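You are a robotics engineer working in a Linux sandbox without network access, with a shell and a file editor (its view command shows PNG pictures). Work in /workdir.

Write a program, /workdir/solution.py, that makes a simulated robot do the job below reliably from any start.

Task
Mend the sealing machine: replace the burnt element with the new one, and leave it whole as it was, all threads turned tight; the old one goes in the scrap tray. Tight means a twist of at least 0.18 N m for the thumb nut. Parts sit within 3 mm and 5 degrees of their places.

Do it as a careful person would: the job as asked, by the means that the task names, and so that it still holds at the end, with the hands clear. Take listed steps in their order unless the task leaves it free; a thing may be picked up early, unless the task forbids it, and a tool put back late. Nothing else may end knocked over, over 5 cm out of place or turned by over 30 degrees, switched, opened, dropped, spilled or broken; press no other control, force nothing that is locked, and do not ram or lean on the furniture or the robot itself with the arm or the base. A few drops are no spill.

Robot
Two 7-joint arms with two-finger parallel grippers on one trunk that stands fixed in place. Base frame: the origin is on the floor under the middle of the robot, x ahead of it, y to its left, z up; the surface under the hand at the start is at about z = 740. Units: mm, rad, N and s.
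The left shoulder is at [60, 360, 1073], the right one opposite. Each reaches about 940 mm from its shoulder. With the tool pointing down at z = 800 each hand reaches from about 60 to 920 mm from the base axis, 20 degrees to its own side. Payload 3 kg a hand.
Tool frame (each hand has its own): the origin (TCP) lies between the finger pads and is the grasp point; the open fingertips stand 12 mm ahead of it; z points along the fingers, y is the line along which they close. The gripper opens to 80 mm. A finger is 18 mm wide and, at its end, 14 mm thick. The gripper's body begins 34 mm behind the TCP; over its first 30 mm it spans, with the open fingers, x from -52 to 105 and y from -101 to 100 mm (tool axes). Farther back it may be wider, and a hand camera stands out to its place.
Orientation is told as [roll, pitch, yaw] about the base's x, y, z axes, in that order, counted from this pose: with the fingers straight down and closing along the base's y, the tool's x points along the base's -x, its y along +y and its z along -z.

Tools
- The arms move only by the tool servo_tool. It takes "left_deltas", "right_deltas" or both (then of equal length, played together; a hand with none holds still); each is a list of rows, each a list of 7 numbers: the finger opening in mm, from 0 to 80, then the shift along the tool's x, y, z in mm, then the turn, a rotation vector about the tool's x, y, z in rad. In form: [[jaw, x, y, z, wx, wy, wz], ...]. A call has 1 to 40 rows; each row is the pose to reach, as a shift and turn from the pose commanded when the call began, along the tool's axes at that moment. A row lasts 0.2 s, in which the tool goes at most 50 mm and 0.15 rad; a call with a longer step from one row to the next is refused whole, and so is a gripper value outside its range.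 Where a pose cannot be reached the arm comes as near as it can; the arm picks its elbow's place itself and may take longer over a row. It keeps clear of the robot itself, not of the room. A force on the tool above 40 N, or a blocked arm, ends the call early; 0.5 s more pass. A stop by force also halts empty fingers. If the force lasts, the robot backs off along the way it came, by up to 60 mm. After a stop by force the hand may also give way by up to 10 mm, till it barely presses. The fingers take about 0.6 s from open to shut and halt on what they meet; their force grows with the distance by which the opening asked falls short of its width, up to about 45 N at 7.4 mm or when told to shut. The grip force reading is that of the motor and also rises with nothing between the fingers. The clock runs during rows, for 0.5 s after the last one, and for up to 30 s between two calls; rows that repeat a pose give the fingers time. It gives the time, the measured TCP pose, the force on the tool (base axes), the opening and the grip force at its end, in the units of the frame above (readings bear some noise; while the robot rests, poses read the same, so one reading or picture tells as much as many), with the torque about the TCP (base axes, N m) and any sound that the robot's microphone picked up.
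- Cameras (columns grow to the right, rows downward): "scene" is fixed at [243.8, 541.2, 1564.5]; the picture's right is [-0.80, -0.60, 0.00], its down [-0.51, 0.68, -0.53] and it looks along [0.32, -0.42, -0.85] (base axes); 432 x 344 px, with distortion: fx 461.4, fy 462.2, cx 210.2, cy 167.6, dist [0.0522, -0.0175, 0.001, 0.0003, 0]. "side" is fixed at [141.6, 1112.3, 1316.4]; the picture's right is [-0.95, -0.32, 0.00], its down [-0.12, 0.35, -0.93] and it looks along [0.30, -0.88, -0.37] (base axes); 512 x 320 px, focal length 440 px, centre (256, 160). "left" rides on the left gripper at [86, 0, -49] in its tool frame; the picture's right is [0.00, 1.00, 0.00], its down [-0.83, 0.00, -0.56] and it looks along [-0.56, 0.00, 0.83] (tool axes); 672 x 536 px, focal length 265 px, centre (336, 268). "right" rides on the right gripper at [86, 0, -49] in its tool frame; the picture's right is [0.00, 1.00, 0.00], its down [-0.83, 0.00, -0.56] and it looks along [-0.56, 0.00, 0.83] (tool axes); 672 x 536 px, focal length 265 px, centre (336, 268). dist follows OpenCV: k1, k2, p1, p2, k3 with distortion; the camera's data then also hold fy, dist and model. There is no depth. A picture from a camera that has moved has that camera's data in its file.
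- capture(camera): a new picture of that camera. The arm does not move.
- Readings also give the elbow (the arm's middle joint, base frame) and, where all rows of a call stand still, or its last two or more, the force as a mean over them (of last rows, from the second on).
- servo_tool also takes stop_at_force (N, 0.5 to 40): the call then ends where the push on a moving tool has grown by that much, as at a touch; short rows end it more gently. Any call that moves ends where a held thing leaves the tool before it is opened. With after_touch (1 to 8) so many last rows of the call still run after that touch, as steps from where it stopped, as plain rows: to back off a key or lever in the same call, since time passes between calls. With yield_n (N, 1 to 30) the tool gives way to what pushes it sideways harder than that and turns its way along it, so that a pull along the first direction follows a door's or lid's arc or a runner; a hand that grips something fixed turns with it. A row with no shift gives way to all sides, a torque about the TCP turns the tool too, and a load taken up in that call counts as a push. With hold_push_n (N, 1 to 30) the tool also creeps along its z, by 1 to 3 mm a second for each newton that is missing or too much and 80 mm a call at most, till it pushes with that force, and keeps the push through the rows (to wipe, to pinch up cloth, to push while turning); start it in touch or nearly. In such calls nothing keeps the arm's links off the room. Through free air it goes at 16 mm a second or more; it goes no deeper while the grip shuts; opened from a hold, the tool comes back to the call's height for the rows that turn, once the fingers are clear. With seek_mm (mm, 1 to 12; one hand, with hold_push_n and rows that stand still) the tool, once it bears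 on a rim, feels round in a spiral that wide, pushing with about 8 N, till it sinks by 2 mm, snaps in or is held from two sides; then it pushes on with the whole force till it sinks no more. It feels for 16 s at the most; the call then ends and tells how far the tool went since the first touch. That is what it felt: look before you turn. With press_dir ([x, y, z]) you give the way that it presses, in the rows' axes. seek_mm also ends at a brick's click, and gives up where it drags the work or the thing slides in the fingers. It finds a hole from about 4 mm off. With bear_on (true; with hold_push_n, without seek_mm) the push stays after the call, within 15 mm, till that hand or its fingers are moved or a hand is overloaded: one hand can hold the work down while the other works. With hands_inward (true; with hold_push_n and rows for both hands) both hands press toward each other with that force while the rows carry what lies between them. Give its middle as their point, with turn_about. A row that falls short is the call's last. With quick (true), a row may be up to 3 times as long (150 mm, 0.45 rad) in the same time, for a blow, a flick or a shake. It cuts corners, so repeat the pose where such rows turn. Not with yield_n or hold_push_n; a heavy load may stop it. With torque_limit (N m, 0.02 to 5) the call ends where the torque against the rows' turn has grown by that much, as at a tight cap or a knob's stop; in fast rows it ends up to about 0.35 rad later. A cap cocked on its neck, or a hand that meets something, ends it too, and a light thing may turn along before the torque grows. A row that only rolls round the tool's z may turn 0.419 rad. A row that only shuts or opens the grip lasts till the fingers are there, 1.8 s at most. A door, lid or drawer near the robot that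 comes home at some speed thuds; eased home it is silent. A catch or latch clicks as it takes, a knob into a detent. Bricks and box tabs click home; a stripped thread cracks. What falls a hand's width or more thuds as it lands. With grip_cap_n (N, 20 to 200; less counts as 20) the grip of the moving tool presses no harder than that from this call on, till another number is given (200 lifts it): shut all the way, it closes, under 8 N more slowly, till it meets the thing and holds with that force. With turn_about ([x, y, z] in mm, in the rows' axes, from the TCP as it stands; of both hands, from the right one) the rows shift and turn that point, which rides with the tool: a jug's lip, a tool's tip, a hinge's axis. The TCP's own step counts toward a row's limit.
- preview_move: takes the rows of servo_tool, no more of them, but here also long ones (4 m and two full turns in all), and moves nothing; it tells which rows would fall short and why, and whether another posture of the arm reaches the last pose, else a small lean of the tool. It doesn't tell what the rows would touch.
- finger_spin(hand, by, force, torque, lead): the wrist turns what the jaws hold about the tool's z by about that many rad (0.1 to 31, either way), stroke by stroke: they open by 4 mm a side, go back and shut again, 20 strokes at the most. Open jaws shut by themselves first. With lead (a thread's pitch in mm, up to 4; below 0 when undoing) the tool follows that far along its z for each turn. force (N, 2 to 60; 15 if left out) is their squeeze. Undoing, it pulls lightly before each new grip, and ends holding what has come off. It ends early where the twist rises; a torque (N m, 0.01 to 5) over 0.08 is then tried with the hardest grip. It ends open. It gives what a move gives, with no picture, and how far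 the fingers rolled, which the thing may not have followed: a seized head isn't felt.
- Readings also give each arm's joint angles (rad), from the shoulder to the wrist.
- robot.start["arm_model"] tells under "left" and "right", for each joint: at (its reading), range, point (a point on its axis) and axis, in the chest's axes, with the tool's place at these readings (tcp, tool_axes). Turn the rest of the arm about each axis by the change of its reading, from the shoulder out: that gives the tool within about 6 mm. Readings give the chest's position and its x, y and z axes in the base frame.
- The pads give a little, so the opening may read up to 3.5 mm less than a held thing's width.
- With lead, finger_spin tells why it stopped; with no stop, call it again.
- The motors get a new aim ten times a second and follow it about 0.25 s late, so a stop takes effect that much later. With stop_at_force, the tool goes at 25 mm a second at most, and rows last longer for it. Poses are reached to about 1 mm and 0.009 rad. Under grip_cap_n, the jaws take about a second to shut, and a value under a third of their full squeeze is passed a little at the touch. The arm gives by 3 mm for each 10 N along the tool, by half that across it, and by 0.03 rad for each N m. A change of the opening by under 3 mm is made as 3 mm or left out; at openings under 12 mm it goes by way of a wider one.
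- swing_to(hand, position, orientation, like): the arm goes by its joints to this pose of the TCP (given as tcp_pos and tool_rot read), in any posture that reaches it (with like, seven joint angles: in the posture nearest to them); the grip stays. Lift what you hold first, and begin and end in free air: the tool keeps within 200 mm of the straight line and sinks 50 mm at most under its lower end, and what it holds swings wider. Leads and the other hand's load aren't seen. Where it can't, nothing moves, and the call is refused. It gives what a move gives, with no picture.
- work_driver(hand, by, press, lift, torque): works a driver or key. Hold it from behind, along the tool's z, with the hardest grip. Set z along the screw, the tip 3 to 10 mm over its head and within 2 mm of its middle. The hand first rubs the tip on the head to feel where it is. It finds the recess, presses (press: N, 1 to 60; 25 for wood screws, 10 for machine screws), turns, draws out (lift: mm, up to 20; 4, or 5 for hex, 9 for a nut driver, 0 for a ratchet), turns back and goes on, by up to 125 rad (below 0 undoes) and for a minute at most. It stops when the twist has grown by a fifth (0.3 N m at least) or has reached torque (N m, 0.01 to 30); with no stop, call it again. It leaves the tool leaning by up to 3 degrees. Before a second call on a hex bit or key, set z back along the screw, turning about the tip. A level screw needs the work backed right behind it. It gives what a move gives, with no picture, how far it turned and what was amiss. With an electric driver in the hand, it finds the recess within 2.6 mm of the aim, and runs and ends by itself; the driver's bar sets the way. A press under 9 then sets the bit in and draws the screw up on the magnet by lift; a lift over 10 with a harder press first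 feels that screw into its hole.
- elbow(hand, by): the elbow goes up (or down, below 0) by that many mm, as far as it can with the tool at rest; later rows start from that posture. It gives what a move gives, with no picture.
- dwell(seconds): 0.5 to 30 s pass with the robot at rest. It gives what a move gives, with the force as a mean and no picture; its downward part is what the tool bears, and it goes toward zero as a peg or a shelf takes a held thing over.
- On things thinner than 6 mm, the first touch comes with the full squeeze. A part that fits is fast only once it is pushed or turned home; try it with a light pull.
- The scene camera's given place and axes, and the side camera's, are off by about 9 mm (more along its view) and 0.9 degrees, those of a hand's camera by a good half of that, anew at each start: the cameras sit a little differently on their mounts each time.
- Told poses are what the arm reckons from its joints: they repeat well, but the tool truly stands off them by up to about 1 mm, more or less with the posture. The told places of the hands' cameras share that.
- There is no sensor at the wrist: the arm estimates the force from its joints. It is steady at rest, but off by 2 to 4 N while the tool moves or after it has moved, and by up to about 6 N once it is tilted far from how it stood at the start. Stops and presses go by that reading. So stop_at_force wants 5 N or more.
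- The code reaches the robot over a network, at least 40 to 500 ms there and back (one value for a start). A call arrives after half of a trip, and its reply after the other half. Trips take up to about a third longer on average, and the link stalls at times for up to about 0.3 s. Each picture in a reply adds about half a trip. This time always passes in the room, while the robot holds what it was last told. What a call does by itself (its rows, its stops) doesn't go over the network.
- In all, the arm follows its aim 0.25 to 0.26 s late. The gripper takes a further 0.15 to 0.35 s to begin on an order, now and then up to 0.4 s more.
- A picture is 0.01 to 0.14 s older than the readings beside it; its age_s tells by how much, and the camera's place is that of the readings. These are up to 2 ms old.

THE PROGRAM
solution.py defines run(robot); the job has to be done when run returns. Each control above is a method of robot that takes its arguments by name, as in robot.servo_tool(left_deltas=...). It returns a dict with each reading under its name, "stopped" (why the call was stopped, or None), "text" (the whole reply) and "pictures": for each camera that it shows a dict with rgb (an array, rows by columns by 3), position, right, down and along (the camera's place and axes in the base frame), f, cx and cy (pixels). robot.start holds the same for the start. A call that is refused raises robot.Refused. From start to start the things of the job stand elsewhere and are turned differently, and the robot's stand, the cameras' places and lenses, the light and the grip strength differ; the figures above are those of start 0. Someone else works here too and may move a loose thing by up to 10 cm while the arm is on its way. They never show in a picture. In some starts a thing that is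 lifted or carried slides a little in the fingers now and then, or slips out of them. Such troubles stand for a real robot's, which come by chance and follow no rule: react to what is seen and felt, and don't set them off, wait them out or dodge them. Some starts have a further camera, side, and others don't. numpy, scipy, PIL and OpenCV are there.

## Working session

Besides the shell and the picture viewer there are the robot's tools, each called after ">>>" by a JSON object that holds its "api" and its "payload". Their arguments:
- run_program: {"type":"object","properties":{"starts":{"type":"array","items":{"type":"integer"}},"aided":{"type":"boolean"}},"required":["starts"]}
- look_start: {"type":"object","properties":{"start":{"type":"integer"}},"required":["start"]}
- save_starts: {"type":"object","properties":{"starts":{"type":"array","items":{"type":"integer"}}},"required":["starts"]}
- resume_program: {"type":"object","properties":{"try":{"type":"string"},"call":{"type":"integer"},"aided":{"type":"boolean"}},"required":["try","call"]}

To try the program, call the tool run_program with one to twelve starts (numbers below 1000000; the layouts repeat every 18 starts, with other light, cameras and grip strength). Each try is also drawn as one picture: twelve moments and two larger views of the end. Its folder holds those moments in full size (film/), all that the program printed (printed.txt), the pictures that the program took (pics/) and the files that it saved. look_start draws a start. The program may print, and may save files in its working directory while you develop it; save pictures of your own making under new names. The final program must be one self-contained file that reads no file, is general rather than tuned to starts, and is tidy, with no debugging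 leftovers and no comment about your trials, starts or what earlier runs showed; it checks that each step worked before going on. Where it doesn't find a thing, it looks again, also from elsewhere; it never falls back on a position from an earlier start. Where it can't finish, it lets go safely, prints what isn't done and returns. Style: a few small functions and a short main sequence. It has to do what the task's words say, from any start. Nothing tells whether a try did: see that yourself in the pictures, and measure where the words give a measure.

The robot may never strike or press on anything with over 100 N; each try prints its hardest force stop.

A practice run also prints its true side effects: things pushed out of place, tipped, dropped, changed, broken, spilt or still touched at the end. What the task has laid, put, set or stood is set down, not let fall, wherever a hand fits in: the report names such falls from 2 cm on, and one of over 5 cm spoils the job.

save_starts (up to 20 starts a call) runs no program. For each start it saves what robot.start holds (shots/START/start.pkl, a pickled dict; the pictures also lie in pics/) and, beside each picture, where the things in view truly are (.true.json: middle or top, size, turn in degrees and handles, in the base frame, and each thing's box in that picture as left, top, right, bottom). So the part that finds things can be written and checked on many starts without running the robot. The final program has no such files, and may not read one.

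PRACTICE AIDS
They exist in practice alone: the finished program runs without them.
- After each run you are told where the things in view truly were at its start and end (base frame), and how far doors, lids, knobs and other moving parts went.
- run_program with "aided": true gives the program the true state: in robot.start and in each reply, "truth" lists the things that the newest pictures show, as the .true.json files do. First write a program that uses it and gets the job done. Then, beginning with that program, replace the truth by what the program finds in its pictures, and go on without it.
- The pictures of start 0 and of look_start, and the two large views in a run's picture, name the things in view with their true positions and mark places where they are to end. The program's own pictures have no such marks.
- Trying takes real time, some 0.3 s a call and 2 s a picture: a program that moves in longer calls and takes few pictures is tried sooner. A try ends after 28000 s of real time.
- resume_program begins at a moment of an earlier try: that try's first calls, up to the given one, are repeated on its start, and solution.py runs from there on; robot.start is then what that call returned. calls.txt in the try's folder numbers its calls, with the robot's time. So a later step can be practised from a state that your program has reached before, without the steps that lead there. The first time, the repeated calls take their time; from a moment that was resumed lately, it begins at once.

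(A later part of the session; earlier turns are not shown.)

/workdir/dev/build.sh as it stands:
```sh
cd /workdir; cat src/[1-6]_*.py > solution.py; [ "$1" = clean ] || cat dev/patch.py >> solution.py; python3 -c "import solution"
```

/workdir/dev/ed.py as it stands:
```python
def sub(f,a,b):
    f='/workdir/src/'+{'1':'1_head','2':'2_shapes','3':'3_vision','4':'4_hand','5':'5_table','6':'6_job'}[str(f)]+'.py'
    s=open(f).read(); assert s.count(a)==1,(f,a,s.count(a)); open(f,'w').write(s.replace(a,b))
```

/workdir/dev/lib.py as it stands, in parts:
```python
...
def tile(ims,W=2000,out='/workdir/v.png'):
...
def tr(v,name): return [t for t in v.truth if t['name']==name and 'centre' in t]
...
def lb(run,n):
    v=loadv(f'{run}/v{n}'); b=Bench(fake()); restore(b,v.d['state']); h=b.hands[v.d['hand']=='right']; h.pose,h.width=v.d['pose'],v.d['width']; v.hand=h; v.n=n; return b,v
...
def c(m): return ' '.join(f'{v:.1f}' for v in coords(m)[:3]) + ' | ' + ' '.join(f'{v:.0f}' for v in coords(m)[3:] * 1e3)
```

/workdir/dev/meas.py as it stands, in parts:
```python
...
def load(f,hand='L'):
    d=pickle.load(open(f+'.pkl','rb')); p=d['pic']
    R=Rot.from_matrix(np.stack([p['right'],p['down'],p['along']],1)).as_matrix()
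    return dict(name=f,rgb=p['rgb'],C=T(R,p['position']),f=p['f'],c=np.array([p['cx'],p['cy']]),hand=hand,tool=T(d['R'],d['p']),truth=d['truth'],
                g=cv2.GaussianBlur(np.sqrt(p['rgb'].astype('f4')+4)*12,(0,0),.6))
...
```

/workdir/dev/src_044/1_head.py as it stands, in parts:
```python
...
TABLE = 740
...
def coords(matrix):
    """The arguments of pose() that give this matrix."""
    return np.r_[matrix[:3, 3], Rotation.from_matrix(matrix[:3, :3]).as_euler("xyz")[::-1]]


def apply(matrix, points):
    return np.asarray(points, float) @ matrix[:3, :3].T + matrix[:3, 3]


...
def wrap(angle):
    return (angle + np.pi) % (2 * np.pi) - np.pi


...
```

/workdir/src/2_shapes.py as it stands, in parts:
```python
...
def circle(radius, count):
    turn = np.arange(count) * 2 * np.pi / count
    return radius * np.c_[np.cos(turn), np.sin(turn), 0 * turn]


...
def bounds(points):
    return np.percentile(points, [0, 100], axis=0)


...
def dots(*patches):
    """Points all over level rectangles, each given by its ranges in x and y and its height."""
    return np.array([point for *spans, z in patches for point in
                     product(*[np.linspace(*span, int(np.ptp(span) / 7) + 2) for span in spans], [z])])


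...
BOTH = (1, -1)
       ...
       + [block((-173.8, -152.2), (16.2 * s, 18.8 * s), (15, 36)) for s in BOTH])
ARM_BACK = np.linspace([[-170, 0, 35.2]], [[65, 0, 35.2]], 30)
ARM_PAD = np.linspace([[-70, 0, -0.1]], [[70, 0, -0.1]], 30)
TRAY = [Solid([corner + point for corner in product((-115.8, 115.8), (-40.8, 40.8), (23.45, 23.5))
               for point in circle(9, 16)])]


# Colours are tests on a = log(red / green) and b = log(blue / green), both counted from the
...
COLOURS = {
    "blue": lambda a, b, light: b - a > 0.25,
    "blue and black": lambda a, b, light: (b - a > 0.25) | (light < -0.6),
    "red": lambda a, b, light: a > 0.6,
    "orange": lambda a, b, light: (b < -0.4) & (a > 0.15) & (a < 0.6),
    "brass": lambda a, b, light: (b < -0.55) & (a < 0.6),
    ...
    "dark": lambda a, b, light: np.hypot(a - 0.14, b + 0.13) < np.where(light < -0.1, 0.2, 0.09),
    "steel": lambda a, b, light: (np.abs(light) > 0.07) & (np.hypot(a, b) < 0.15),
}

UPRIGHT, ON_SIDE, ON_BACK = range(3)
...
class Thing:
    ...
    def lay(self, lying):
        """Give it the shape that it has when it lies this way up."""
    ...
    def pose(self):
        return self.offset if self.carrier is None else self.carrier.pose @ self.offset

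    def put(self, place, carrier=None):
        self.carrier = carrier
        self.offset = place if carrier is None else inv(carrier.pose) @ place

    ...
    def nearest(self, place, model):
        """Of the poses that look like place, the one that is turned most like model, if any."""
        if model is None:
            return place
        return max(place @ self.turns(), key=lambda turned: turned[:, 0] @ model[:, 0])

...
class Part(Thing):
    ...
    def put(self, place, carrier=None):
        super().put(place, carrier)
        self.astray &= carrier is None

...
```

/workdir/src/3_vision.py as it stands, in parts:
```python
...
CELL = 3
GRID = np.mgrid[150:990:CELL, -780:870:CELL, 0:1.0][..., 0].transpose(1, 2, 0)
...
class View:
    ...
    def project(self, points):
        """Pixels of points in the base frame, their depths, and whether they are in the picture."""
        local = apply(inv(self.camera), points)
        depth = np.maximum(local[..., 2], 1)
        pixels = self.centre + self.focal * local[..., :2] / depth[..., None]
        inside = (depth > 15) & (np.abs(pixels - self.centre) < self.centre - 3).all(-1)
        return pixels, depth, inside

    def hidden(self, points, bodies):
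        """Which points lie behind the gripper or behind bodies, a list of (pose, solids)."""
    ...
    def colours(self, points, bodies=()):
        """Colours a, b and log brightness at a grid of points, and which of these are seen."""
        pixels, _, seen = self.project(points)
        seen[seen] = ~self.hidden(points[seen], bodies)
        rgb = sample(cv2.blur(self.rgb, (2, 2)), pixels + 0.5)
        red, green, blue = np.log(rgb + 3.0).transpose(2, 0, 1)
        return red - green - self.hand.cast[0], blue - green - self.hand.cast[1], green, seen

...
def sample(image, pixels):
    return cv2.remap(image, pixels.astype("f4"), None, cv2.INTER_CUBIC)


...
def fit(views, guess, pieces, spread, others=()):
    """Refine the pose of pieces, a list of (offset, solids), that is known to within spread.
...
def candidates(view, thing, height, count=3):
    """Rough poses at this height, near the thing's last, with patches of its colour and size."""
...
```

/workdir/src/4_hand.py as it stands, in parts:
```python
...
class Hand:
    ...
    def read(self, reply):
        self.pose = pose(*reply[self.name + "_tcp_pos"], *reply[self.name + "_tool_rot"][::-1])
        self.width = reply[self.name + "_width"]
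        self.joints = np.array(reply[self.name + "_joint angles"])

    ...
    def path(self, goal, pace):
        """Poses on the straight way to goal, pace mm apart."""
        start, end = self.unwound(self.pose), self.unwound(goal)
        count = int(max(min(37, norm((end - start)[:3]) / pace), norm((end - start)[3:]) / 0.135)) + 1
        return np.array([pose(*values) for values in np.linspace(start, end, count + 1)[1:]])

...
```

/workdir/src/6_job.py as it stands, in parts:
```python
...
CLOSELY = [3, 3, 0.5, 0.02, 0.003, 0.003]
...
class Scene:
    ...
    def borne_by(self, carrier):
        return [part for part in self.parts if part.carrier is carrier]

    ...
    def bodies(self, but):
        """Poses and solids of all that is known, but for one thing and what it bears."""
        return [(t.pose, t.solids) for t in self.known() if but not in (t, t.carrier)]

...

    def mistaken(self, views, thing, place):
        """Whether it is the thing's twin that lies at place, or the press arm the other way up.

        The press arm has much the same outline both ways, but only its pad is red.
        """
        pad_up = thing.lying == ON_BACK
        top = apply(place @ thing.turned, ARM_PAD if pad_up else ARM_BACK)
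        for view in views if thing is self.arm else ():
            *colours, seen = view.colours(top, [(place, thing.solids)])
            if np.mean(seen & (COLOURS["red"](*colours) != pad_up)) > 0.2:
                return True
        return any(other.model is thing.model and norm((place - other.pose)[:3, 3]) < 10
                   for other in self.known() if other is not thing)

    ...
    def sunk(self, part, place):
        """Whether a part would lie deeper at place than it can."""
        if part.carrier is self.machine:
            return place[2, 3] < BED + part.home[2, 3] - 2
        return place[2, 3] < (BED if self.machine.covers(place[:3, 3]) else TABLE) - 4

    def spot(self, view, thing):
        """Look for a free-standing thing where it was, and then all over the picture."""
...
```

```bash
cd /workdir; cat > /tmp/b.py <<'EOF'
exec(open('/workdir/dev/lib.py').read())
ims=[]
for run,n in (('046_start55',81),('046_start55',82),('046_start55',83),('046_start56',81),('046_start56',82),('046_start56',83)):
    b,v=lb(run,n); p=b.frame
    a,bb,light,seen=v.colours(GRID+[0,0,TABLE+2.5])
    contrast = ndimage.white_tophat(light, 17) - ndimage.black_tophat(light, 17)
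    m=p.colour(a,bb,contrast)&seen
    m2=ndimage.binary_fill_holes(ndimage.binary_closing(m,iterations=4))
    px=v.project(GRID+[0,0,TABLE+2.5])[0]; top=sample(v.rgb,px)[...,::-1]*seen[...,None]
    o=np.vstack([top,np.dstack([m*255,m2*160,m*255]).astype('u1')])[::-1,:260:-1]
    t=tr(v,'clamp frame'); print(run,n,t[0]['centre'] if t else None,c(p.pose),[c(k)[:30] for k in candidates(v,p,TABLE,2)])
    ims.append(o.copy())
tile(ims,W=2000)
EOF
python3 /tmp/b.py
```

```text
046_start55 81 [411.0, 471.0, 745.0] 410.4 470.5 740.5 | -1605 -0 -1 ['291.0 525.0 740.0 | 900 0 0', '309.0 549.0 740.0 | 900 0 0']
046_start55 82 [411.0, 471.0, 745.0] 410.4 470.5 740.5 | -1605 -0 -1 ['342.0 309.0 740.0 | 1950 0 0', '606.0 531.0 740.0 | 1400 0 0']
046_start55 83 [411.0, 471.0, 745.0] 410.4 470.5 740.5 | -1605 -0 -1 ['432.0 333.0 740.0 | 2850 0 0', '462.0 324.0 740.0 | 2850 0 0']
046_start56 81 [586.0, 577.0, 745.0] 535.1 615.6 740.3 | -1592 -2 -1 ['372.0 582.0 740.0 | 1050 0 0', '390.0 615.0 740.0 | 1050 0 0']
046_start56 82 [586.0, 577.0, 745.0] 535.1 615.6 740.3 | -1592 -2 -1 ['603.0 582.0 740.0 | 1800 0 0', '339.0 723.0 740.0 | 1750 0 0']
046_start56 83 [586.0, 577.0, 745.0] 535.1 615.6 740.3 | -1592 -2 -1 ['567.0 591.0 740.0 | 1500 0 0', '345.0 504.0 740.0 | 3050 0 0']
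```

View /workdir/v.png

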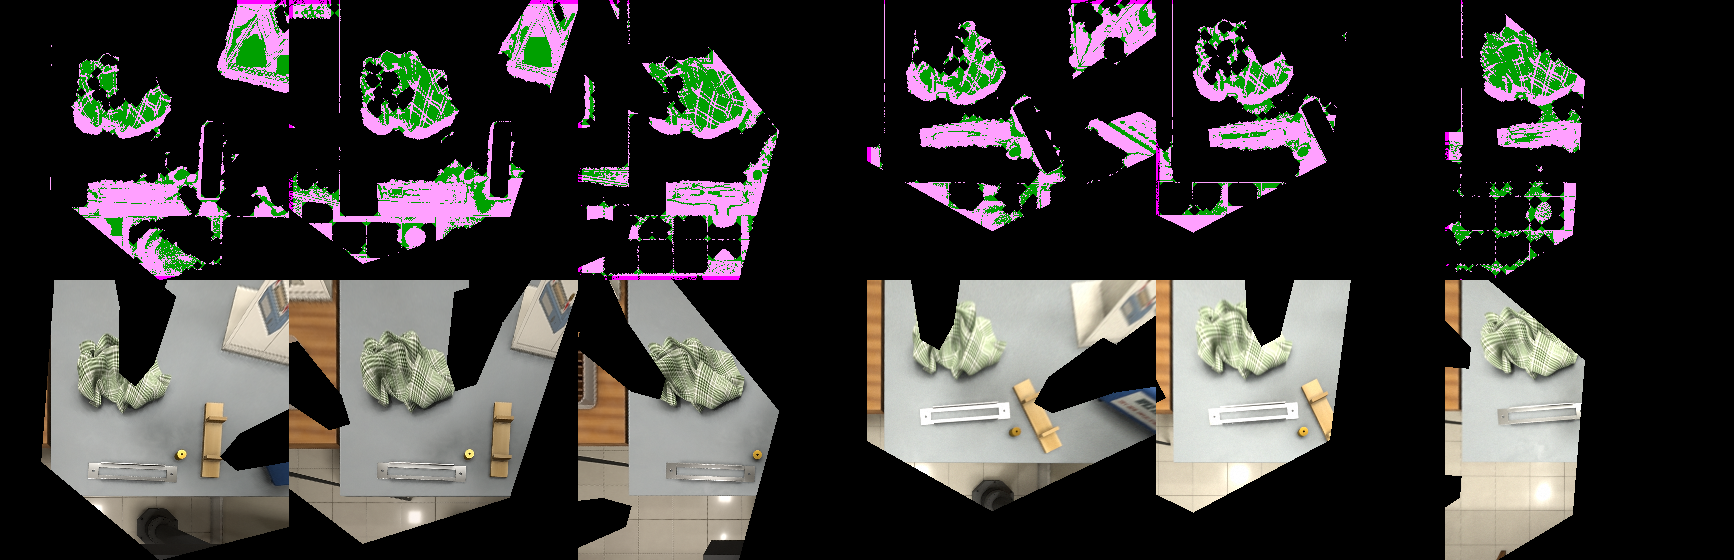

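```bash
cd /workdir; python3 - <<'EOF'
exec(open('dev/ed.py').read())
sub(2,'''product((-115.8, 115.8), (-40.8, 40.8), (23.45, 23.5))''','''product((-115.5, 115.5), (-39.7, 39.7), (24.9, 25))''')
EOF
cat > dev/cand_set.py <<'EOF'
exec(open('/workdir/dev/lib.py').read())
import os
out=[]
for d in sorted(glob.glob('/workdir/runs/046*')+glob.glob('/workdir/runs/037*')+glob.glob('/workdir/runs/034*')):
    run=d.split('/')[-1]; n=0; last={}
    while os.path.exists(f'{d}/v{n+1}.pkl'):
        n+=1; dd=pickle.load(open(f'{d}/v{n}.pkl','rb'))
        if dd['pose'][2,3]<890 or n<12: continue
        b,v=lb(run,n)
        for k,p in enumerate(b.parts):
            if p.hand.name!=dd['hand']: continue
            for t in tr(v,p.name):
                z=t['foot_top_z'][0]
                if t['tilt']>3 or not (z<742 or p is b.new and z<758) or (p.offset is not None and norm(p.pose[:2,3]-t['centre'][:2])>110): continue
                g=pose(*t['centre'][:2],z,np.radians(t['yaw']))
                if p is b.arm: g=p.pose
                pts=apply(g,np.linspace(p.low*[1,0,0],p.high*[1,0,1],12)); px,dep,ins=v.project(pts)
                vis=(ins&~v.hidden(pts,[])).mean()
                key=(k,int(dd['pose'][2,3]>1000))
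                if vis>.7 and dep.mean()<520 and last.get(key,0)<3: last[key]=last.get(key,0)+1; out.append((run,n,k,g))
pickle.dump(out,open('/workdir/dev/cand.pkl','wb')); print(len(out),np.bincount([o[2] for o in out]))
EOF
cat > dev/cand.py <<'EOF'
exec(open('/workdir/dev/lib.py').read())
if len(sys.argv)>2: exec(open(sys.argv[2]).read())
ks=eval(sys.argv[1]); R={}
rng=np.random.default_rng(0)
for run,n,k,g in pickle.load(open('/workdir/dev/cand.pkl','rb')):
    if k not in ks: continue
    b,v=lb(run,n); p=b.parts[k]; p.lay(0); a=rng.uniform(0,7); p.put(pose(70*np.cos(a),70*np.sin(a))@g); rank=3
    for i,cand in enumerate(candidates(v,p,g[2,3])):
        e=coords(inv(g)@p.nearest(cand,g))
        if abs(e[0])<22 and abs(e[1])<12 and (abs(e[3])<.09 or p.symmetry>2): rank=min(rank,i//(2 if p.symmetry==1 else 1))
    R.setdefault((p.name,int(v.d['pose'][2,3]>1000)),[]).append((rank,run,n))
for k,r in sorted(R.items()): print(k,len(r),np.bincount([x[0] for x in r],minlength=4),[f'{x[1]}/{x[2]}'.replace('_start','.') for x in r if x[0]==3][:8])
EOF
python3 dev/cand_set.py && (python3 dev/cand.py '[0,1,2,4]' & python3 dev/cand.py '[3,6]'; wait)
```

```text
852 [126 118 174 148 124   0 162]
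('clamp frame', 0) 76 [16  6  9 45] ['034.34/38', '034.35/38', '034.35/76', '034.36/38', '034.36/43', '034.36/45', '034.37/38', '034.37/56']
('clamp frame', 1) 72 [12 11  6 43] ['034.34/54', '034.36/39', '034.36/54', '034.36/62', '034.37/39', '034.37/54', '034.37/62', '034.38/63']
('new element', 0) 84 [66  9  2  7] ['034.36/36', '034.37/36', '034.41/29', '034.43/36', '037.46/38', '046.54/39', '046.59/31']
('new element', 1) 78 [74  3  0  1] ['046.59/27']
('press arm', 0) 83 [48 16 13  6] ['034.34/22', '034.37/108', '037.47/26', '037.52/31', '046.55/24', '046.61/52']
('press arm', 1) 43 [43  0  0  0] []
('tape cover', 0) 83 [81  2  0  0] []
('tape cover', 1) 41 [41  0  0  0] []
('thumb nut', 0) 167 [148   5   2  12] ['034.34/38', '034.35/36', '034.38/36', '034.39/36', '034.40/36', '034.42/36', '034.43/50', '034.43/51']
('thumb nut', 1) 125 [119   2   0   4] ['034.40/51', '046.56/34', '046.56/41', '046.56/56']
```

```bash
cd /workdir; cat > /tmp/v2.py <<'EOF'
import os
WC,WE,THR,BAND,STEEL=eval(os.environ['P'])
if STEEL==1: COLOURS['steel']=lambda a,b,light:(light>0.1)&(np.hypot(a,b)<.15)
if STEEL==2: COLOURS['steel']=lambda a,b,light:(np.hypot(a,b)<.2)
def candidates(view, thing, height, count=3):
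    middle, half = (thing.low + thing.high)[:2] / 2, (thing.high - thing.low)[:2] / 2
    patches = np.ones(GRID.shape[:2], "f4")
    bottom, top = bounds(max(thing.solids, key=lambda solid: solid.volume).corners[:, 2])
    for z in (bottom, top) if top - bottom > 20 else (top,):
        a, b, light, seen = view.colours(GRID + [0, 0, height + z])
        contrast = ndimage.white_tophat(light, 17) - ndimage.black_tophat(light, 17)
        mask = ndimage.binary_closing(thing.colour(a, b, contrast) & seen, iterations=int(half[1] / 5))
        patches *= ndimage.binary_fill_holes(mask)
    gx, gy = np.gradient(light)
    slope = (gx + 1j * gy) ** 2 * seen
    grain = slope / (np.abs(slope) + THR ** 2)
    steps = np.arange(-int(norm(half) / CELL) - 5, int(norm(half) / CELL) + 6) * CELL
    stencil = np.dstack([*np.meshgrid(steps, steps, indexing="ij"), np.zeros((len(steps),) * 2)])
    yaws = np.arange(0, np.pi, 0.05) if thing.symmetry < 3 else [0]
    scores = []
    for yaw in yaws:
        beyond = (np.abs(apply(pose(yaw=-yaw), stencil)[..., :2]) - half).max(-1)
        inner, rim = beyond < 0, (beyond >= 0) & (beyond < 12)
        k=(inner / inner.sum() - rim / rim.sum()).astype("f4")
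        along=np.maximum(-(grain*np.exp(-2j*yaw)).real,-1).astype('f4')
        if BAND:
            i2,r2=(beyond<3)&(beyond>-BAND),(beyond>=3)&(beyond<15); k2=(i2/i2.sum()-.5*r2/r2.sum()).astype('f4')
            scores.append(WC*cv2.filter2D(patches, -1, k)+WE*cv2.filter2D(along,-1,k2))
        else: scores.append(cv2.filter2D(WC*patches+WE*along*patches, -1, k))
    score, turn = np.max(scores, 0), np.argmax(scores, 0)
    if thing.offset is not None:
        score[norm(GRID[..., :2] - thing.pose[:2, 3], axis=2) > 230] = 0
    for _ in range(count):
        cell = np.unravel_index(score.argmax(), score.shape)
        if score[cell] < 0.2:
            return
        for flip in (0, np.pi) if thing.symmetry == 1 else (0,):
            yield pose(*GRID[cell][:2], height, yaws[turn[cell]] - flip) @ pose(*-middle)
        score[norm(GRID - GRID[cell], axis=2) < 30] = 0
EOF
r(){ echo "P=$1 $(P=$1 python3 dev/cand.py $2 /tmp/v2.py | cut -c1-150)"; }
(r '0,1,.03,15,0' [3]; r '.3,1,.03,15,0' [3]; r '0,1,.03,0,2' [3]; r '0,1,.03,0,0' [3]) > /tmp/o1 & (r '0,1,.015,15,0' [3]; r '0,1,.06,15,0' [3];  r '.5,1,.03,15,0' [6]; r '.5,1,.03,0,0' [6]) > /tmp/o2; wait; cat /tmp/o1 /tmp/o2
```

```text
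Still running in the background as job /tmp/bash_jobs.1000/2a70fdcb6510 (pid 12867).
```

```bash
cat /tmp/bash_jobs.1000/2a70fdcb6510/rc 2>/dev/null; cat /tmp/o1 /tmp/o2; ps aux | grep cand.py | head
```

```text
0
P=0,1,.03,15,0 ('clamp frame', 0) 76 [19 10  3 44] ['034.34/38', '034.34/72', '034.35/72', '034.35/76', '034.36/38', '034.36/43', '034.37/72', '034.38/38']
('clamp frame', 1) 72 [ 2  3  2 65] ['034.34/39', '034.34/54', '034.34/62', '034.35/39', '034.35/54', '034.36/54', '034.37/39', '034.37/54']
P=.3,1,.03,15,0 ('clamp frame', 0) 76 [23 19  9 25] ['034.34/38', '034.36/38', '034.36/43', '034.37/56', '034.37/72', '034.39/38', '034.40/38', '034.40/76']
('clamp frame', 1) 72 [ 2  5  4 61] ['034.34/39', '034.34/54', '034.34/62', '034.35/39', '034.35/54', '034.35/62', '034.37/39', '034.37/54']
P=0,1,.03,0,2 ('clamp frame', 0) 76 [ 0  0  0 76] ['034.34/38', '034.34/72', '034.35/38', '034.35/72', '034.35/76', '034.36/38', '034.36/43', '034.36/45']
('clamp frame', 1) 72 [ 0  0  0 72] ['034.34/39', '034.34/54', '034.34/62', '034.35/39', '034.35/54', '034.35/62', '034.36/39', '034.36/54']
P=0,1,.03,0,0 ('clamp frame', 0) 76 [ 3  7  3 63] ['034.34/38', '034.34/72', '034.36/38', '034.36/43', '034.36/45', '034.37/38', '034.37/56', '034.37/72']
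('clamp frame', 1) 72 [ 0  0  0 72] ['034.34/39', '034.34/54', '034.34/62', '034.35/39', '034.35/54', '034.35/62', '034.36/39', '034.36/54']
P=0,1,.015,15,0 ('clamp frame', 0) 76 [10  4  1 61] ['034.34/38', '034.34/72', '034.35/38', '034.35/72', '034.35/76', '034.36/38', '034.36/43', '034.37/38']
('clamp frame', 1) 72 [ 1  2  0 69] ['034.34/39', '034.34/54', '034.34/62', '034.35/39', '034.35/54', '034.35/62', '034.36/54', '034.37/39']
P=0,1,.06,15,0 ('clamp frame', 0) 76 [14 18  5 39] ['034.35/72', '034.35/76', '034.36/38', '034.36/43', '034.37/72', '034.38/38', '034.38/43', '034.39/38']
('clamp frame', 1) 72 [ 2  3  3 64] ['034.34/39', '034.34/54', '034.34/62', '034.35/39', '034.35/54', '034.37/39', '034.37/54', '034.37/62']
P=.5,1,.03,15,0 ('new element', 0) 84 [68 10  1  5] ['034.37/36', '034.41/31', '034.43/36', '037.46/38', '046.54/39']
('new element', 1) 78 [78  0  0  0] []
P=.5,1,.03,0,0 ('new element', 0) 84 [69  8  2  5] ['034.37/36', '034.43/36', '037.46/38', '037.47/40', '046.54/39']
('new element', 1) 78 [78  0  0  0] []
agent    13045  0.0  0.0   4320  2660 ?        S    20:35   0:00 grep cand.py
```

```bash
cd /workdir; cat > /tmp/b.py <<'EOF'
exec(open('/workdir/dev/lib.py').read())
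exec(open('/tmp/v2.py').read())
ims=[]
S_=[o for o in pickle.load(open('dev/cand.pkl','rb')) if o[2]==3][::13]
for run,n,k,g in S_:
    b,v=lb(run,n); p=b.frame; p.put(g)
    a,bb,light,seen=v.colours(GRID+[0,0,TABLE+2.5])
    gx,gy=np.gradient(light); slope=(gx+1j*gy)**2*seen; grain=slope/(abs(slope)+.03**2); yaw=coords(g)[3]
    al=-(grain*np.exp(-2j*yaw)).real
    px=v.project(GRID+[0,0,TABLE+2.5])[0]; top=sample(v.rgb,px)[...,::-1]*seen[...,None]
    i,j=((g[:2,3]-GRID[0,0,:2])/3).astype(int); sl=np.s_[max(i-60,0):i+60,max(j-70,0):j+70]
    o=np.vstack([top[sl],np.dstack([(al*127+128).astype('u1')]*3)[sl]])
    print(run,n,int(v.d['pose'][2,3]),[c(inv(g)@p.nearest(k,g))[:30] for k in candidates(v,p,TABLE,2)])
    ims.append(cv2.resize(o,None,fx=2,fy=2,interpolation=0))
tile(ims,W=1700)
EOF
P=0,1,.03,15,0 python3 /tmp/b.py
```

```text
034_start34 38 900 ['39.6 -6.8 0.0 | 9 0 0', '-8.3 -3.4 0.0 | -191 0 0']
034_start36 43 898 ['-33.2 166.6 0.0 | -695 0 0', '-10.9 145.2 0.0 | -645 0 0']
034_start38 45 899 ['2.2 2.9 0.0 | 9 0 0', '-36.7 5.6 0.0 | 9 0 0']
034_start41 38 900 ['-65.4 -208.0 0.0 | -180 0 0', '-11.1 -16.4 0.0 | 20 0 0']
034_start43 72 900 ['195.1 45.2 0.0 | 1095 0 0', '180.0 15.7 0.0 | 1095 0 0']
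037_start46 64 1110 ['-4.3 -9.9 0.0 | 44 0 0', '40.7 -8.4 0.0 | 44 0 0']
037_start49 56 1110 ['23.6 -127.8 0.0 | -143 0 0', '164.3 -139.1 0.0 | -143 0 0']
037_start52 89 898 ['39.4 -8.5 0.0 | -8 0 0', '-8.7 -7.3 0.0 | -8 0 0']
046_start54 75 900 ['41.8 -16.5 0.0 | 5 0 0', '181.0 -4.5 0.0 | 1105 0 0']
046_start57 40 899 ['42.9 -15.7 0.0 | -95 0 0', '48.1 13.9 0.0 | 55 0 0']
046_start59 47 900 ['-71.0 -175.6 0.0 | -17 0 0', '4.0 -175.8 0.0 | -17 0 0']
046_start62 40 900 ['5.9 -6.1 0.0 | -188 0 0', '-41.9 3.7 0.0 | -188 0 0']
```

View /workdir/v.png

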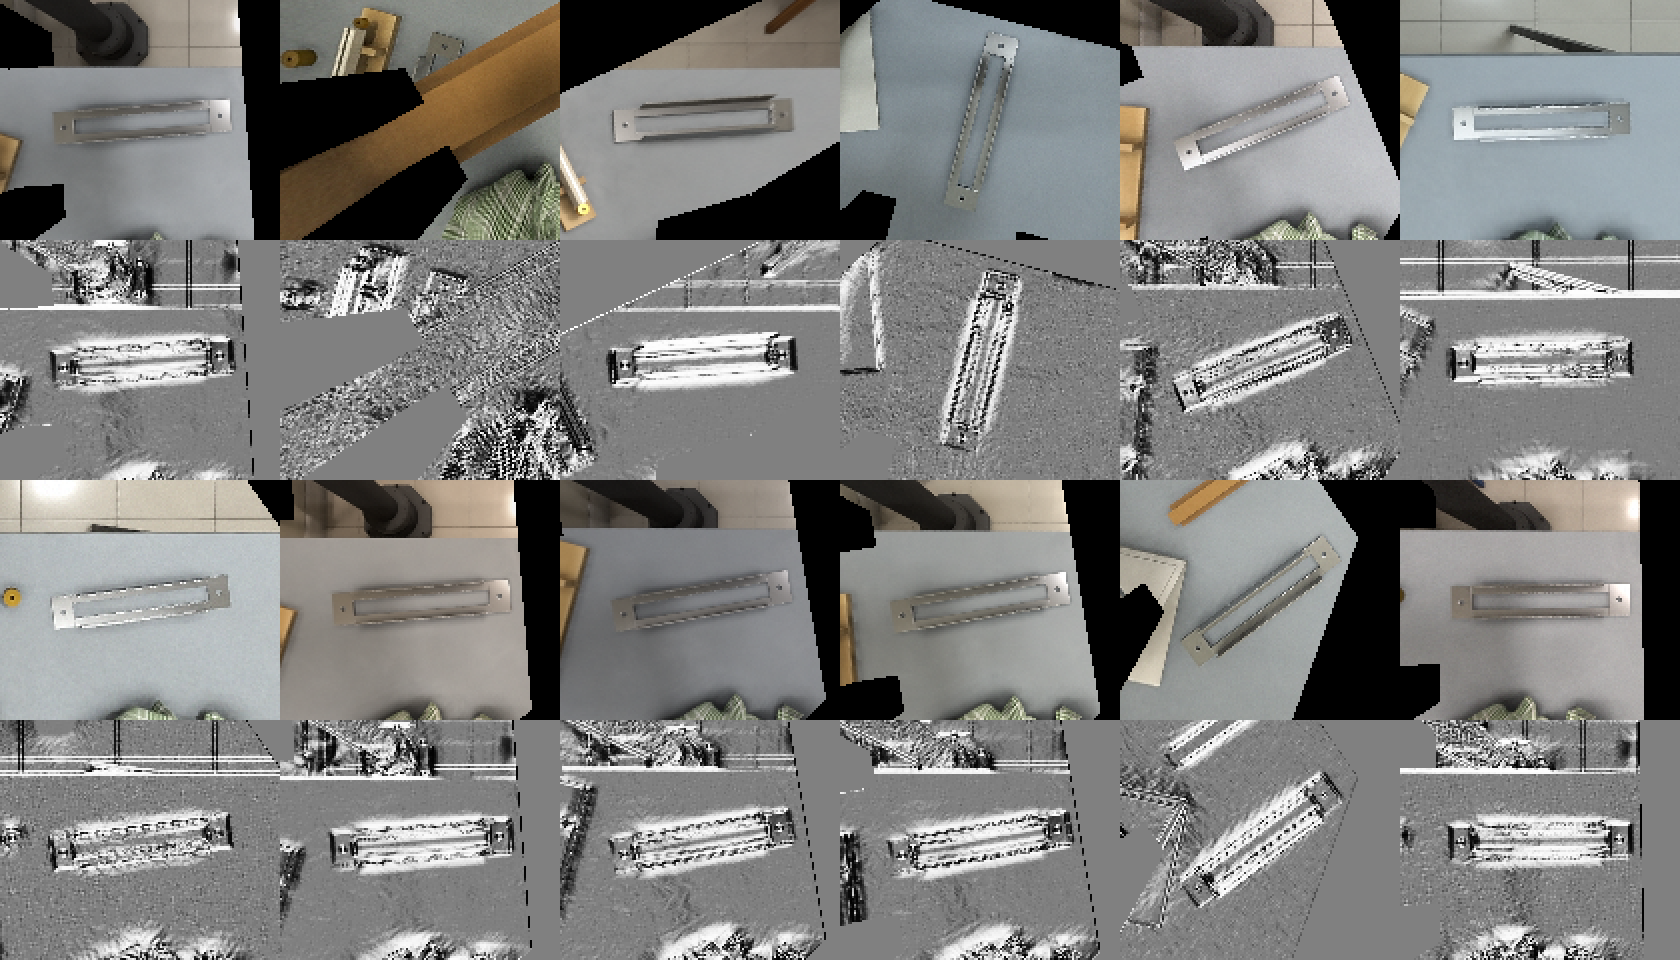

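```bash
cd /workdir; cat > /tmp/c1.py <<'EOF'
exec(open('/workdir/dev/lib.py').read())
out=[]; rng=np.random.default_rng(0)
for run,n,k,g in pickle.load(open('dev/cand.pkl','rb')):
    if k not in (3,6,0): continue
    b,v=lb(run,n); p=b.parts[k]; p.lay(0)
    if any(q.carrier is v.hand for q in b.parts) or k!=3 and len(out)%2 and rng.random()<.5: continue
    patches=np.ones(GRID.shape[:2],'f4'); half=(p.high-p.low)[:2]/2
    bottom, top = bounds(max(p.solids, key=lambda solid: solid.volume).corners[:, 2])
    for z in (bottom, top) if top - bottom > 20 else (top,):
        a, bb, light, seen = v.colours(GRID + [0, 0, g[2,3] + z])
        contrast = ndimage.white_tophat(light, 17) - ndimage.black_tophat(light, 17)
        patches*=ndimage.binary_fill_holes(ndimage.binary_closing(p.colour(a, bb, contrast) & seen, iterations=int(half[1] / 5)))
    an=rng.uniform(0,7); e=g[:2,3]+70*np.array([np.cos(an),np.sin(an)])
    i,j=((e-GRID[0,0,:2])/3).astype(int); sl=np.s_[max(i-110,0):i+110,max(j-110,0):j+110]
    out.append(dict(run=run,n=n,k=k,g=g@pose(*((p.low+p.high)[:2]/2)),e=e,sl=sl,half=half,high=v.d['pose'][2,3]>1000,light=light[sl],a=a[sl],b=bb[sl],seen=seen[sl],patches=patches[sl]))
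pickle.dump(out,open('/tmp/crops.pkl','wb')); print(len(out))
EOF
python3 /tmp/c1.py; cat > /tmp/c2.py <<'EOF'
exec(open('/workdir/dev/lib.py').read())
cv2.setNumThreads(1)
K=int(sys.argv[1]); D=[d for d in pickle.load(open('/tmp/crops.pkl','rb')) if d['k']==K]; half=D[0]['half']
steps = np.arange(-int(norm(half) / CELL) - 5, int(norm(half) / CELL) + 6) * CELL
stencil = np.dstack([*np.meshgrid(steps, steps, indexing="ij"), np.zeros((len(steps),) * 2)])
yaws=np.arange(0,np.pi,.05); Ks=[]
for yaw in yaws:
    out=np.abs(apply(pose(yaw=-yaw), stencil)[..., :2]) - half; be=out.max(-1)
    inner,rim=be<0,(be>=0)&(be<12); ends,sides=[(np.abs(be)<3)&(out.argmax(-1)==k) for k in (0,1)]
    Ks.append([(m/m.sum()).astype('f4') for m in (inner,rim,sides,ends)])
def rank(d,S):
    G=GRID[d['sl']]; score,turn=S.max(0),S.argmax(0); score[norm(G[...,:2]-d['e'],axis=2)>230]=0
    for i in range(3):
        cell=np.unravel_index(score.argmax(),score.shape)
        if score[cell]<.15: break
        e=coords(inv(d['g'])@pose(*G[cell][:2],d['g'][2,3],yaws[turn[cell]]))
        if abs(e[0])<22 and abs(e[1])<12 and abs(wrap(2*e[3]))<.18: return i
        score[norm(G-G[cell],axis=2)<30]=0
    return 3
R={}
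for d in D:
    C=np.array([cv2.filter2D(d['patches'],-1,k[0]-k[1]) for k in Ks]); R.setdefault('colour',[]).append(rank(d,C))
    for thr,hp in eval(sys.argv[2]):
        L=d['light']; L=L-ndimage.gaussian_filter(L,hp) if hp else L
        gx,gy=np.gradient(L); s=(gx+1j*gy)**2*ndimage.binary_erosion(d['seen'],iterations=2); grain=ndimage.uniform_filter(s,2)/(ndimage.uniform_filter(abs(s),2)+thr**2)
        al=[(grain*np.exp(-2j*y)).real.astype('f4') for y in yaws]
        A=np.array([cv2.filter2D(-a,-1,k[2]) for a,k in zip(al,Ks)]); E=np.array([cv2.filter2D(a,-1,k[3]) for a,k in zip(al,Ks)])
        GM=np.sqrt(A.clip(0)*E.clip(0))
        for nm,S in (('sum',(A+E)/2),('gm',GM),('gm+.5c',GM+.5*C),('sum+.5c',(A+E)/2+.5*C),('sum+c',(A+E)/2+C)): R.setdefault((thr,hp,nm),[]).append(rank(d,S))
hi=np.array([d['high'] for d in D])
for k,r in R.items(): r=np.array(r); print(K,k,np.bincount(r[~hi],minlength=4),np.bincount(r[hi],minlength=4))
EOF
(timeout 500 python3 /tmp/c2.py 3 '[(.03,0),(.06,0)]' > /tmp/o1 & timeout 500 python3 /tmp/c2.py 3 '[(.015,1.5),(.03,1.5)]' > /tmp/o2; wait; cat /tmp/o1 /tmp/o2)
```

```text
297
3 colour [15  5  8 41] [13 10  7 42]
3 (0.03, 0, 'sum') [58  7  2  2] [70  0  2  0]
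3 (0.03, 0, 'gm') [58  8  1  2] [69  0  3  0]
3 (0.03, 0, 'gm+.5c') [63  1  0  5] [71  0  1  0]
3 (0.03, 0, 'sum+.5c') [64  2  0  3] [71  0  1  0]
3 (0.03, 0, 'sum+c') [58  2  0  9] [71  0  0  1]
3 (0.06, 0, 'sum') [42  8  5 14] [69  0  0  3]
3 (0.06, 0, 'gm') [52  5  2 10] [69  0  0  3]
3 (0.06, 0, 'gm+.5c') [56  3  3  7] [69  0  2  1]
3 (0.06, 0, 'sum+.5c') [53  6  3  7] [70  1  1  0]
3 (0.06, 0, 'sum+c') [51  4  1 13] [70  0  1  1]
3 colour [15  5  8 41] [13 10  7 42]
3 (0.015, 1.5, 'sum') [56  6  2  5] [68  4  0  0]
3 (0.015, 1.5, 'gm') [60  4  1  4] [70  0  2  0]
3 (0.015, 1.5, 'gm+.5c') [63  3  0  3] [70  0  1  1]
3 (0.015, 1.5, 'sum+.5c') [62  4  0  3] [70  0  1  1]
3 (0.015, 1.5, 'sum+c') [60  3  1  5] [69  0  0  3]
3 (0.03, 1.5, 'sum') [48  6  6  9] [68  1  0  3]
3 (0.03, 1.5, 'gm') [59  5  0  5] [69  0  0  3]
3 (0.03, 1.5, 'gm+.5c') [61  4  0  4] [71  0  1  0]
3 (0.03, 1.5, 'sum+.5c') [57  6  2  4] [71  0  1  0]
3 (0.03, 1.5, 'sum+c') [58  6  0  5] [69  0  0  3]
```

```bash
cd /workdir; (timeout 550 python3 /tmp/c2.py 6 '[(.02,0),(.03,0)]' > /tmp/o1 & (timeout 250 python3 /tmp/c2.py 0 '[(.02,0)]'; timeout 250 python3 /tmp/c2.py 3 '[(.02,0)]') > /tmp/o2; wait; cat /tmp/o1 /tmp/o2)
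```

```text
6 colour [33  4  0  0] [55  1  0  1]
6 (0.02, 0, 'sum') [24  2  1 10] [52  5  0  0]
6 (0.02, 0, 'gm') [25  1  0 11] [53  4  0  0]
6 (0.02, 0, 'gm+.5c') [34  1  0  2] [57  0  0  0]
6 (0.02, 0, 'sum+.5c') [36  0  1  0] [57  0  0  0]
6 (0.02, 0, 'sum+c') [36  1  0  0] [57  0  0  0]
6 (0.03, 0, 'sum') [23  1  0 13] [54  3  0  0]
6 (0.03, 0, 'gm') [25  0  0 12] [56  1  0  0]
6 (0.03, 0, 'gm+.5c') [34  1  0  2] [57  0  0  0]
6 (0.03, 0, 'sum+.5c') [36  0  1  0] [57  0  0  0]
6 (0.03, 0, 'sum+c') [36  1  0  0] [57  0  0  0]
0 colour [31  2  1  0] [28  0  0  0]
0 (0.02, 0, 'sum') [12  9  5  8] [10  4  4 10]
0 (0.02, 0, 'gm') [ 6 10  2 16] [8 8 3 9]
0 (0.02, 0, 'gm+.5c') [24  3  2  5] [22  6  0  0]
0 (0.02, 0, 'sum+.5c') [28  0  3  3] [27  1  0  0]
0 (0.02, 0, 'sum+c') [27  2  3  2] [28  0  0  0]
3 colour [15  5  8 41] [13 10  7 42]
3 (0.02, 0, 'sum') [59  8  1  1] [72  0  0  0]
3 (0.02, 0, 'gm') [63  4  1  1] [71  1  0  0]
3 (0.02, 0, 'gm+.5c') [64  1  0  4] [71  1  0  0]
3 (0.02, 0, 'sum+.5c') [64  3  0  2] [71  1  0  0]
3 (0.02, 0, 'sum+c') [60  2  0  7] [71  0  1  0]
```

```bash
cd /workdir; python3 - <<'EOF'
exec(open('dev/ed.py').read())
s=open('src/3_vision.py').read()
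old=s[s.index('def candidates('):s.index('    score, turn = np.max(scores, 0)')]
sub(3,old,'''def patches(view, thing, height):
    """Which cells of the GRID show the colour of thing, if that stands at this height."""
    bottom, top = bounds(max(thing.solids, key=lambda solid: solid.volume).corners[:, 2])
    masks = []
    for z in (bottom, top) if top - bottom > 20 else (top,):
        a, b, light, seen = view.colours(GRID + [0, 0, height + z])
        contrast = ndimage.white_tophat(light, 17) - ndimage.black_tophat(light, 17)
        mask = ndimage.binary_closing(thing.colour(a, b, contrast) & seen,
                                      iterations=int((thing.high - thing.low)[1] / 10))
        masks.append(ndimage.binary_fill_holes(mask))
    return np.all(masks, 0)


def grain(view, height):
    """Edges on the GRID as complex numbers: how clear each is, and twice the angle of its normal."""
    *_, light, seen = view.colours(GRID + [0, 0, height])
    gx, gy = np.gradient(light)
    slope = (gx + 1j * gy) ** 2 * ndimage.binary_erosion(seen, iterations=2)
    return ndimage.uniform_filter(slope, 2) / (ndimage.uniform_filter(np.abs(slope), 2) + 0.02 ** 2)


def mean_over(image, stencil):
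    return cv2.filter2D(image.astype("f4"), -1, (stencil / stencil.sum()).astype("f4"))


def candidates(view, thing, height, count=3):
    """Rough poses at this height, near the thing's last, with patches of its colour and size.

    Bare steel has no colour of its own, so there the edges of its ends and sides count.
    """
    middle, half = (thing.low + thing.high)[:2] / 2, (thing.high - thing.low)[:2] / 2
    cues = patches(view, thing, height) if thing.colour else grain(view, height + 2.5)
    steps = np.arange(-int(norm(half) / CELL) - 5, int(norm(half) / CELL) + 6) * CELL
    square = np.dstack([*np.meshgrid(steps, steps, indexing="ij"), np.zeros((len(steps),) * 2)])
    yaws = np.arange(0, np.pi, 0.05) if thing.symmetry < 3 else [0]
    scores = []
    for yaw in yaws:
        outside = np.abs(apply(pose(yaw=-yaw), square)[..., :2]) - half
        beyond = outside.max(-1)
        if thing.colour:
            scores.append(mean_over(cues, beyond < 0) - mean_over(cues, np.abs(beyond - 6) < 6))
        else:
            crosswise = (cues * np.exp(-2j * yaw)).real
            ends, sides = [mean_over(sign * crosswise, (np.abs(beyond) < 3) & (outside.argmax(-1) == k))
                           for k, sign in enumerate(BOTH)]
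            scores.append(np.sqrt(ends.clip(0) * sides.clip(0)))
''')
sub(2,'''    "steel": lambda a, b, light: (np.abs(light) > 0.07) & (np.hypot(a, b) < 0.15),
''','''    "steel": None,
''')
sub(2,'''               for point in circle(9, 16)])]
''','''               for point in circle(9, 16)])]
TRAY_ENDS = dots(*[((100 * s, 115 * s), (-36, 36), 25.1) for s in BOTH])
''')
s=open('src/6_job.py').read()
old=s[s.index('    def mistaken('):s.index('        return any(other.model is thing.model')]
sub(6,old,'''    def mistaken(self, views, thing, place):
        """Whether it is the thing's twin that lies at place, or something of the wrong colour.

        The press arm has much the same outline both ways up, but only its pad is red.
        """
        arm_marks = (ARM_PAD, True) if thing.lying == ON_BACK else (ARM_BACK, False)
        marks, red = (TRAY_ENDS, True) if thing is self.tray else arm_marks
        for view in views if thing in (self.arm, self.tray) else ():
            in_front = [(place, thing.solids), *((p.pose, p.solids) for p in self.borne_by(view.hand))]
            *colours, seen = view.colours(apply(place @ thing.turned, marks[:, None]), in_front)
            if np.mean(seen & (COLOURS["red"](*colours) != red)) > 0.2:
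                return True
''')
sub(2,'''np.linspace([[-170, 0, 35.2]], [[65, 0, 35.2]], 30)''','''np.linspace([-170, 0, 35.2], [65, 0, 35.2], 30)''')
sub(2,'''np.linspace([[-70, 0, -0.1]], [[70, 0, -0.1]], 30)''','''np.linspace([-70, 0, -0.1], [70, 0, -0.1], 30)''')
sub(6,'''else TABLE) - 4''','''else TABLE) - 3''')
EOF
cat > /tmp/a.py <<'EOF'
exec(open('/workdir/dev/lib.py').read())
import re,os
fr=[]
for d in sorted(glob.glob('/workdir/runs/046*')+glob.glob('/workdir/runs/037*')):
    run=d.split('/')[-1]; ns=sorted(set(map(int,re.findall(r'FIT v(\d+) scrap tray',open(d+'/log.txt').read()))))
    for n in ns:
        b,v=lb(run,n); t=tr(v,'scrap tray')
        if not t: continue
        g=pose(*t[0]['centre'][:2],TABLE,np.radians(t[0]['yaw'])+np.pi/2); row=[]
        g=fit([v],g,[(np.eye(4),TRAY)],CLOSELY,b.bodies(but=b.tray))[0]
        for dx in (0,-30,30):
            pl=g@pose(dx); *col,seen=v.colours(apply(pl,TRAY_ENDS[:,None]),[(pl,TRAY),*((p.pose,p.solids) for p in b.borne_by(v.hand))]); row.append(np.mean(seen&~COLOURS['red'](*col)))
        fr.append([row[0],max(row[1:])])
        if row[0]>.08: print(run,n,row)
fr=np.array(fr); print(len(fr),np.percentile(fr,[0,10,50,90,100],axis=0).T)
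for n in (52,53,56):
    b,v=lb('046_start57',n); print(b.spot(v,b.tray),c(b.tray.pose))
EOF
python3 /tmp/a.py & timeout 500 python3 dev/cand.py '[3]'; wait
```

```text
037_start49 52 [np.float64(0.08333333333333333), np.float64(0.052083333333333336), np.float64(0.052083333333333336)]
037_start53 59 [np.float64(0.08333333333333333), np.float64(0.041666666666666664), np.float64(0.2604166666666667)]
046_start55 52 [np.float64(0.08333333333333333), np.float64(0.08333333333333333), np.float64(0.20833333333333334)]
57 [[0.   0.   0.   0.05 0.08]
 [0.04 0.15 0.5  0.56 0.58]]
True 492.1 -247.4 740.0 | 3105 0 0
True 442.1 -245.4 740.0 | 3105 0 0
True 442.6 -245.4 740.0 | 3105 0 0
('clamp frame', 0) 76 [68  5  1  2] ['034.36/43', '037.45/58']
('clamp frame', 1) 72 [71  1  0  0] []
```

```bash
cd /workdir; python3 - <<'EOF'
exec(open('dev/ed.py').read())
sub(6,'''if np.mean(seen & (COLOURS["red"](*colours) != red)) > 0.2:''','''if np.sum(seen & (COLOURS["red"](*colours) != red)) > 2 + 0.25 * seen.sum():''')
s=open('/tmp/a.py').read()
s=s.replace("row.append(np.mean(seen&~COLOURS['red'](*col)))","row.append((np.sum(seen&~COLOURS['red'](*col))-2)/max(seen.sum(),1))")
s+='''
    pl=b.tray.pose; *col,seen=v.colours(apply(pl,TRAY_ENDS[:,None]),[(pl,TRAY),*((p.pose,p.solids) for p in b.borne_by(v.hand))]); print(seen.sum(),np.sum(seen&~COLOURS['red'](*col)))
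'''
open('/tmp/a.py','w').write(s)
EOF
python3 /tmp/a.py & timeout 550 python3 dev/t10.py '046*' 2>&1 | cut -c1-200; wait; cat dev/t10.py
```

```text
037_start48 52 [np.float64(0.125), np.float64(0.043478260869565216), np.float64(0.45)]
037_start49 52 [np.float64(0.11538461538461539), np.float64(0.12), np.float64(0.12)]
037_start52 59 [np.float64(0.0967741935483871), np.float64(0.125), np.float64(0.5625)]
037_start53 59 [np.float64(0.13043478260869565), np.float64(0.08333333333333333), np.float64(0.45098039215686275)]
046_start55 52 [np.float64(0.25), np.float64(0.25), np.float64(0.9)]
046_start62 52 [np.float64(0.1111111111111111), np.float64(0.1), np.float64(0.14285714285714285)]
57 [[-0.12 -0.1  -0.02  0.06  0.25]
 [ 0.1   0.3   0.51  0.9   0.96]]
True 543.1 -249.2 740.0 | 3105 0 0
16 0
False 482.5 -246.9 740.0 | 3105 0 0
16 16
False 483.2 -246.8 740.0 | 3105 0 0
16 16
046_start55 v81 clamp frame True L0 q0.73 err [ 0.18 -0.05  0.71] ypr [88. -0. -0.] true z745.0 yaw -92.0 tilt 0 15s
046_start56 v81 clamp frame True L0 q0.52 err [ 0.45 -0.61  2.08] ypr [94.  0. -1.] true z745.0 yaw -86.0 tilt 0 120s
046_start56 v85 clamp frame True L0 q0.52 err [-0.6  -0.26  2.51] ypr [90.  0.  0.] true z745.0 yaw -90.0 tilt 0 129s
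046_start57 v67 new element True L0 q0.84 err [ 0.59 -0.23  0.97] ypr [ 2. -0. -1.] true z760.0 yaw 2.0 tilt 0 20s
046_start61 v135 press arm True L2 q0.57 err [0.08 0.37 4.92] ypr [31. -0. -0.] true z760.0 yaw -149.0 tilt 178 160s
046_start61 v143 press arm True L0 q0.79 err [ 1.18 -0.06  0.03] ypr [-169.   -0.    0.] true z763.0 yaw 10.0 tilt 0 17s
import os; os.environ['OMP_NUM_THREADS']='1'; os.environ['OPENBLAS_NUM_THREADS']='1'
exec(open('/workdir/dev/lib.py').read())
import re,time
from multiprocessing import Pool
cv2.setNumThreads(1)
def one(a):
    run,n,name=a
    b,v=lb(run,n); vs=[v]+[lb(run,n+k)[1] for k in (1,2)]
    st=v.d['state']
    if 'astray' in st:
        for p,x in zip(b.parts,st['astray']): p.astray=x
        part=[p for p in b.parts if p.astray and p.name==name][0]
    else: part=[p for p in b.parts if p.name==name and p.hand.name==v.d['hand']][0]
    if part.pose[2,2]<0: part.put(level(part.pose,TABLE))
    t0=time.process_time(); r=b.spot_fallen(vs,part); dt=time.process_time()-t0
    ts=[t for w in vs[::-1] for t in (w.truth or []) if t['name']==name and 'centre' in t]
    mid=apply(part.pose,(part.low+part.high)/2)
    if not ts: return f'{run} v{n} {name} {r} {c(part.pose)} no truth'
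    t=min(ts,key=lambda t:norm(mid-t['centre']))
    q=b.match(vs,part,part.pose,CLOSELY)[1] if r else 0
    return f"{run} v{n} {name} {r} L{part.lying} q{q:.2f} err {mid-t['centre']} ypr {np.degrees(coords(part.pose)[3:]).round()} true z{t['centre'][2]} yaw {t['yaw']} tilt {t['tilt']} {dt:.0f}s"
jobs=[]
for d in sorted(glob.glob('/workdir/runs/'+sys.argv[1])):
    run=d.split('/')[-1]; last=None
    if not os.path.exists(d+'/log.txt'): continue
    for name,n,tru in re.findall(r'## FALLEN \w+ (\w+ \w+)(?: lying \d)? v(\d+).* true (.*\])',open(d+'/log.txt').read()):
        if tru!=last: jobs.append((run,int(n),name))
        last=tru
with Pool() as P:
    for r in P.imap(one,jobs): print(r,flush=True)
```

```bash
cd /workdir; python3 - <<'EOF'
exec(open('dev/ed.py').read())
sub(6,'''> 2 + 0.25 * seen.sum():''','''> 2 + 0.35 * seen.sum():''')
sub(2,'''np.linspace([-170, 0, 35.2], [65, 0, 35.2], 30)''','''np.linspace([-80, 0, 35.2], [55, 0, 35.2], 30)''')
EOF
sh dev/build.sh clean; awk 'length>104{print FILENAME":"FNR": "length}' solution.py; python3 -m pyflakes solution.py 2>&1 | head; python3 -m pycodestyle --max-line-length=105 solution.py 2>&1 | head; python3 - <<'EOF'
import re,ast
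s=open('/workdir/solution.py').read(); t=ast.parse(s)
names=set()
for n in ast.walk(t):
    if isinstance(n,(ast.FunctionDef,ast.ClassDef)): names.add(n.name)
    if isinstance(n,ast.Name) and isinstance(n.ctx,ast.Store): names.add(n.id)
    if isinstance(n,ast.Attribute) and isinstance(n.ctx,ast.Store): names.add(n.attr)
print([n for n in names if len(re.findall(r'\b'+n+r'\b',s))<2])
EOF
timeout 500 python3 dev/t10.py '037_start4[68]' 2>&1 | cut -c1-200
```

```text
solution.py:811: 105
solution.py:895: 105
python3.13: No module named pyflakes
python3.13: No module named pycodestyle
[]
037_start46 v131 press arm True L2 q0.72 err [-0.12 -0.93  2.98] ypr [36. -0. -1.] true z760.0 yaw -144.0 tilt 178 14s
037_start48 v118 press arm True L0 q0.53 err [ 0.95 -0.62 -0.23] ypr [68.  0.  1.] true z834.0 yaw -112.0 tilt 0 122s
037_start48 v139 press arm True L2 q0.61 err [ 0.58 -0.54  4.05] ypr [ 1. -0. -0.] true z760.0 yaw -179.0 tilt 178 127s
```

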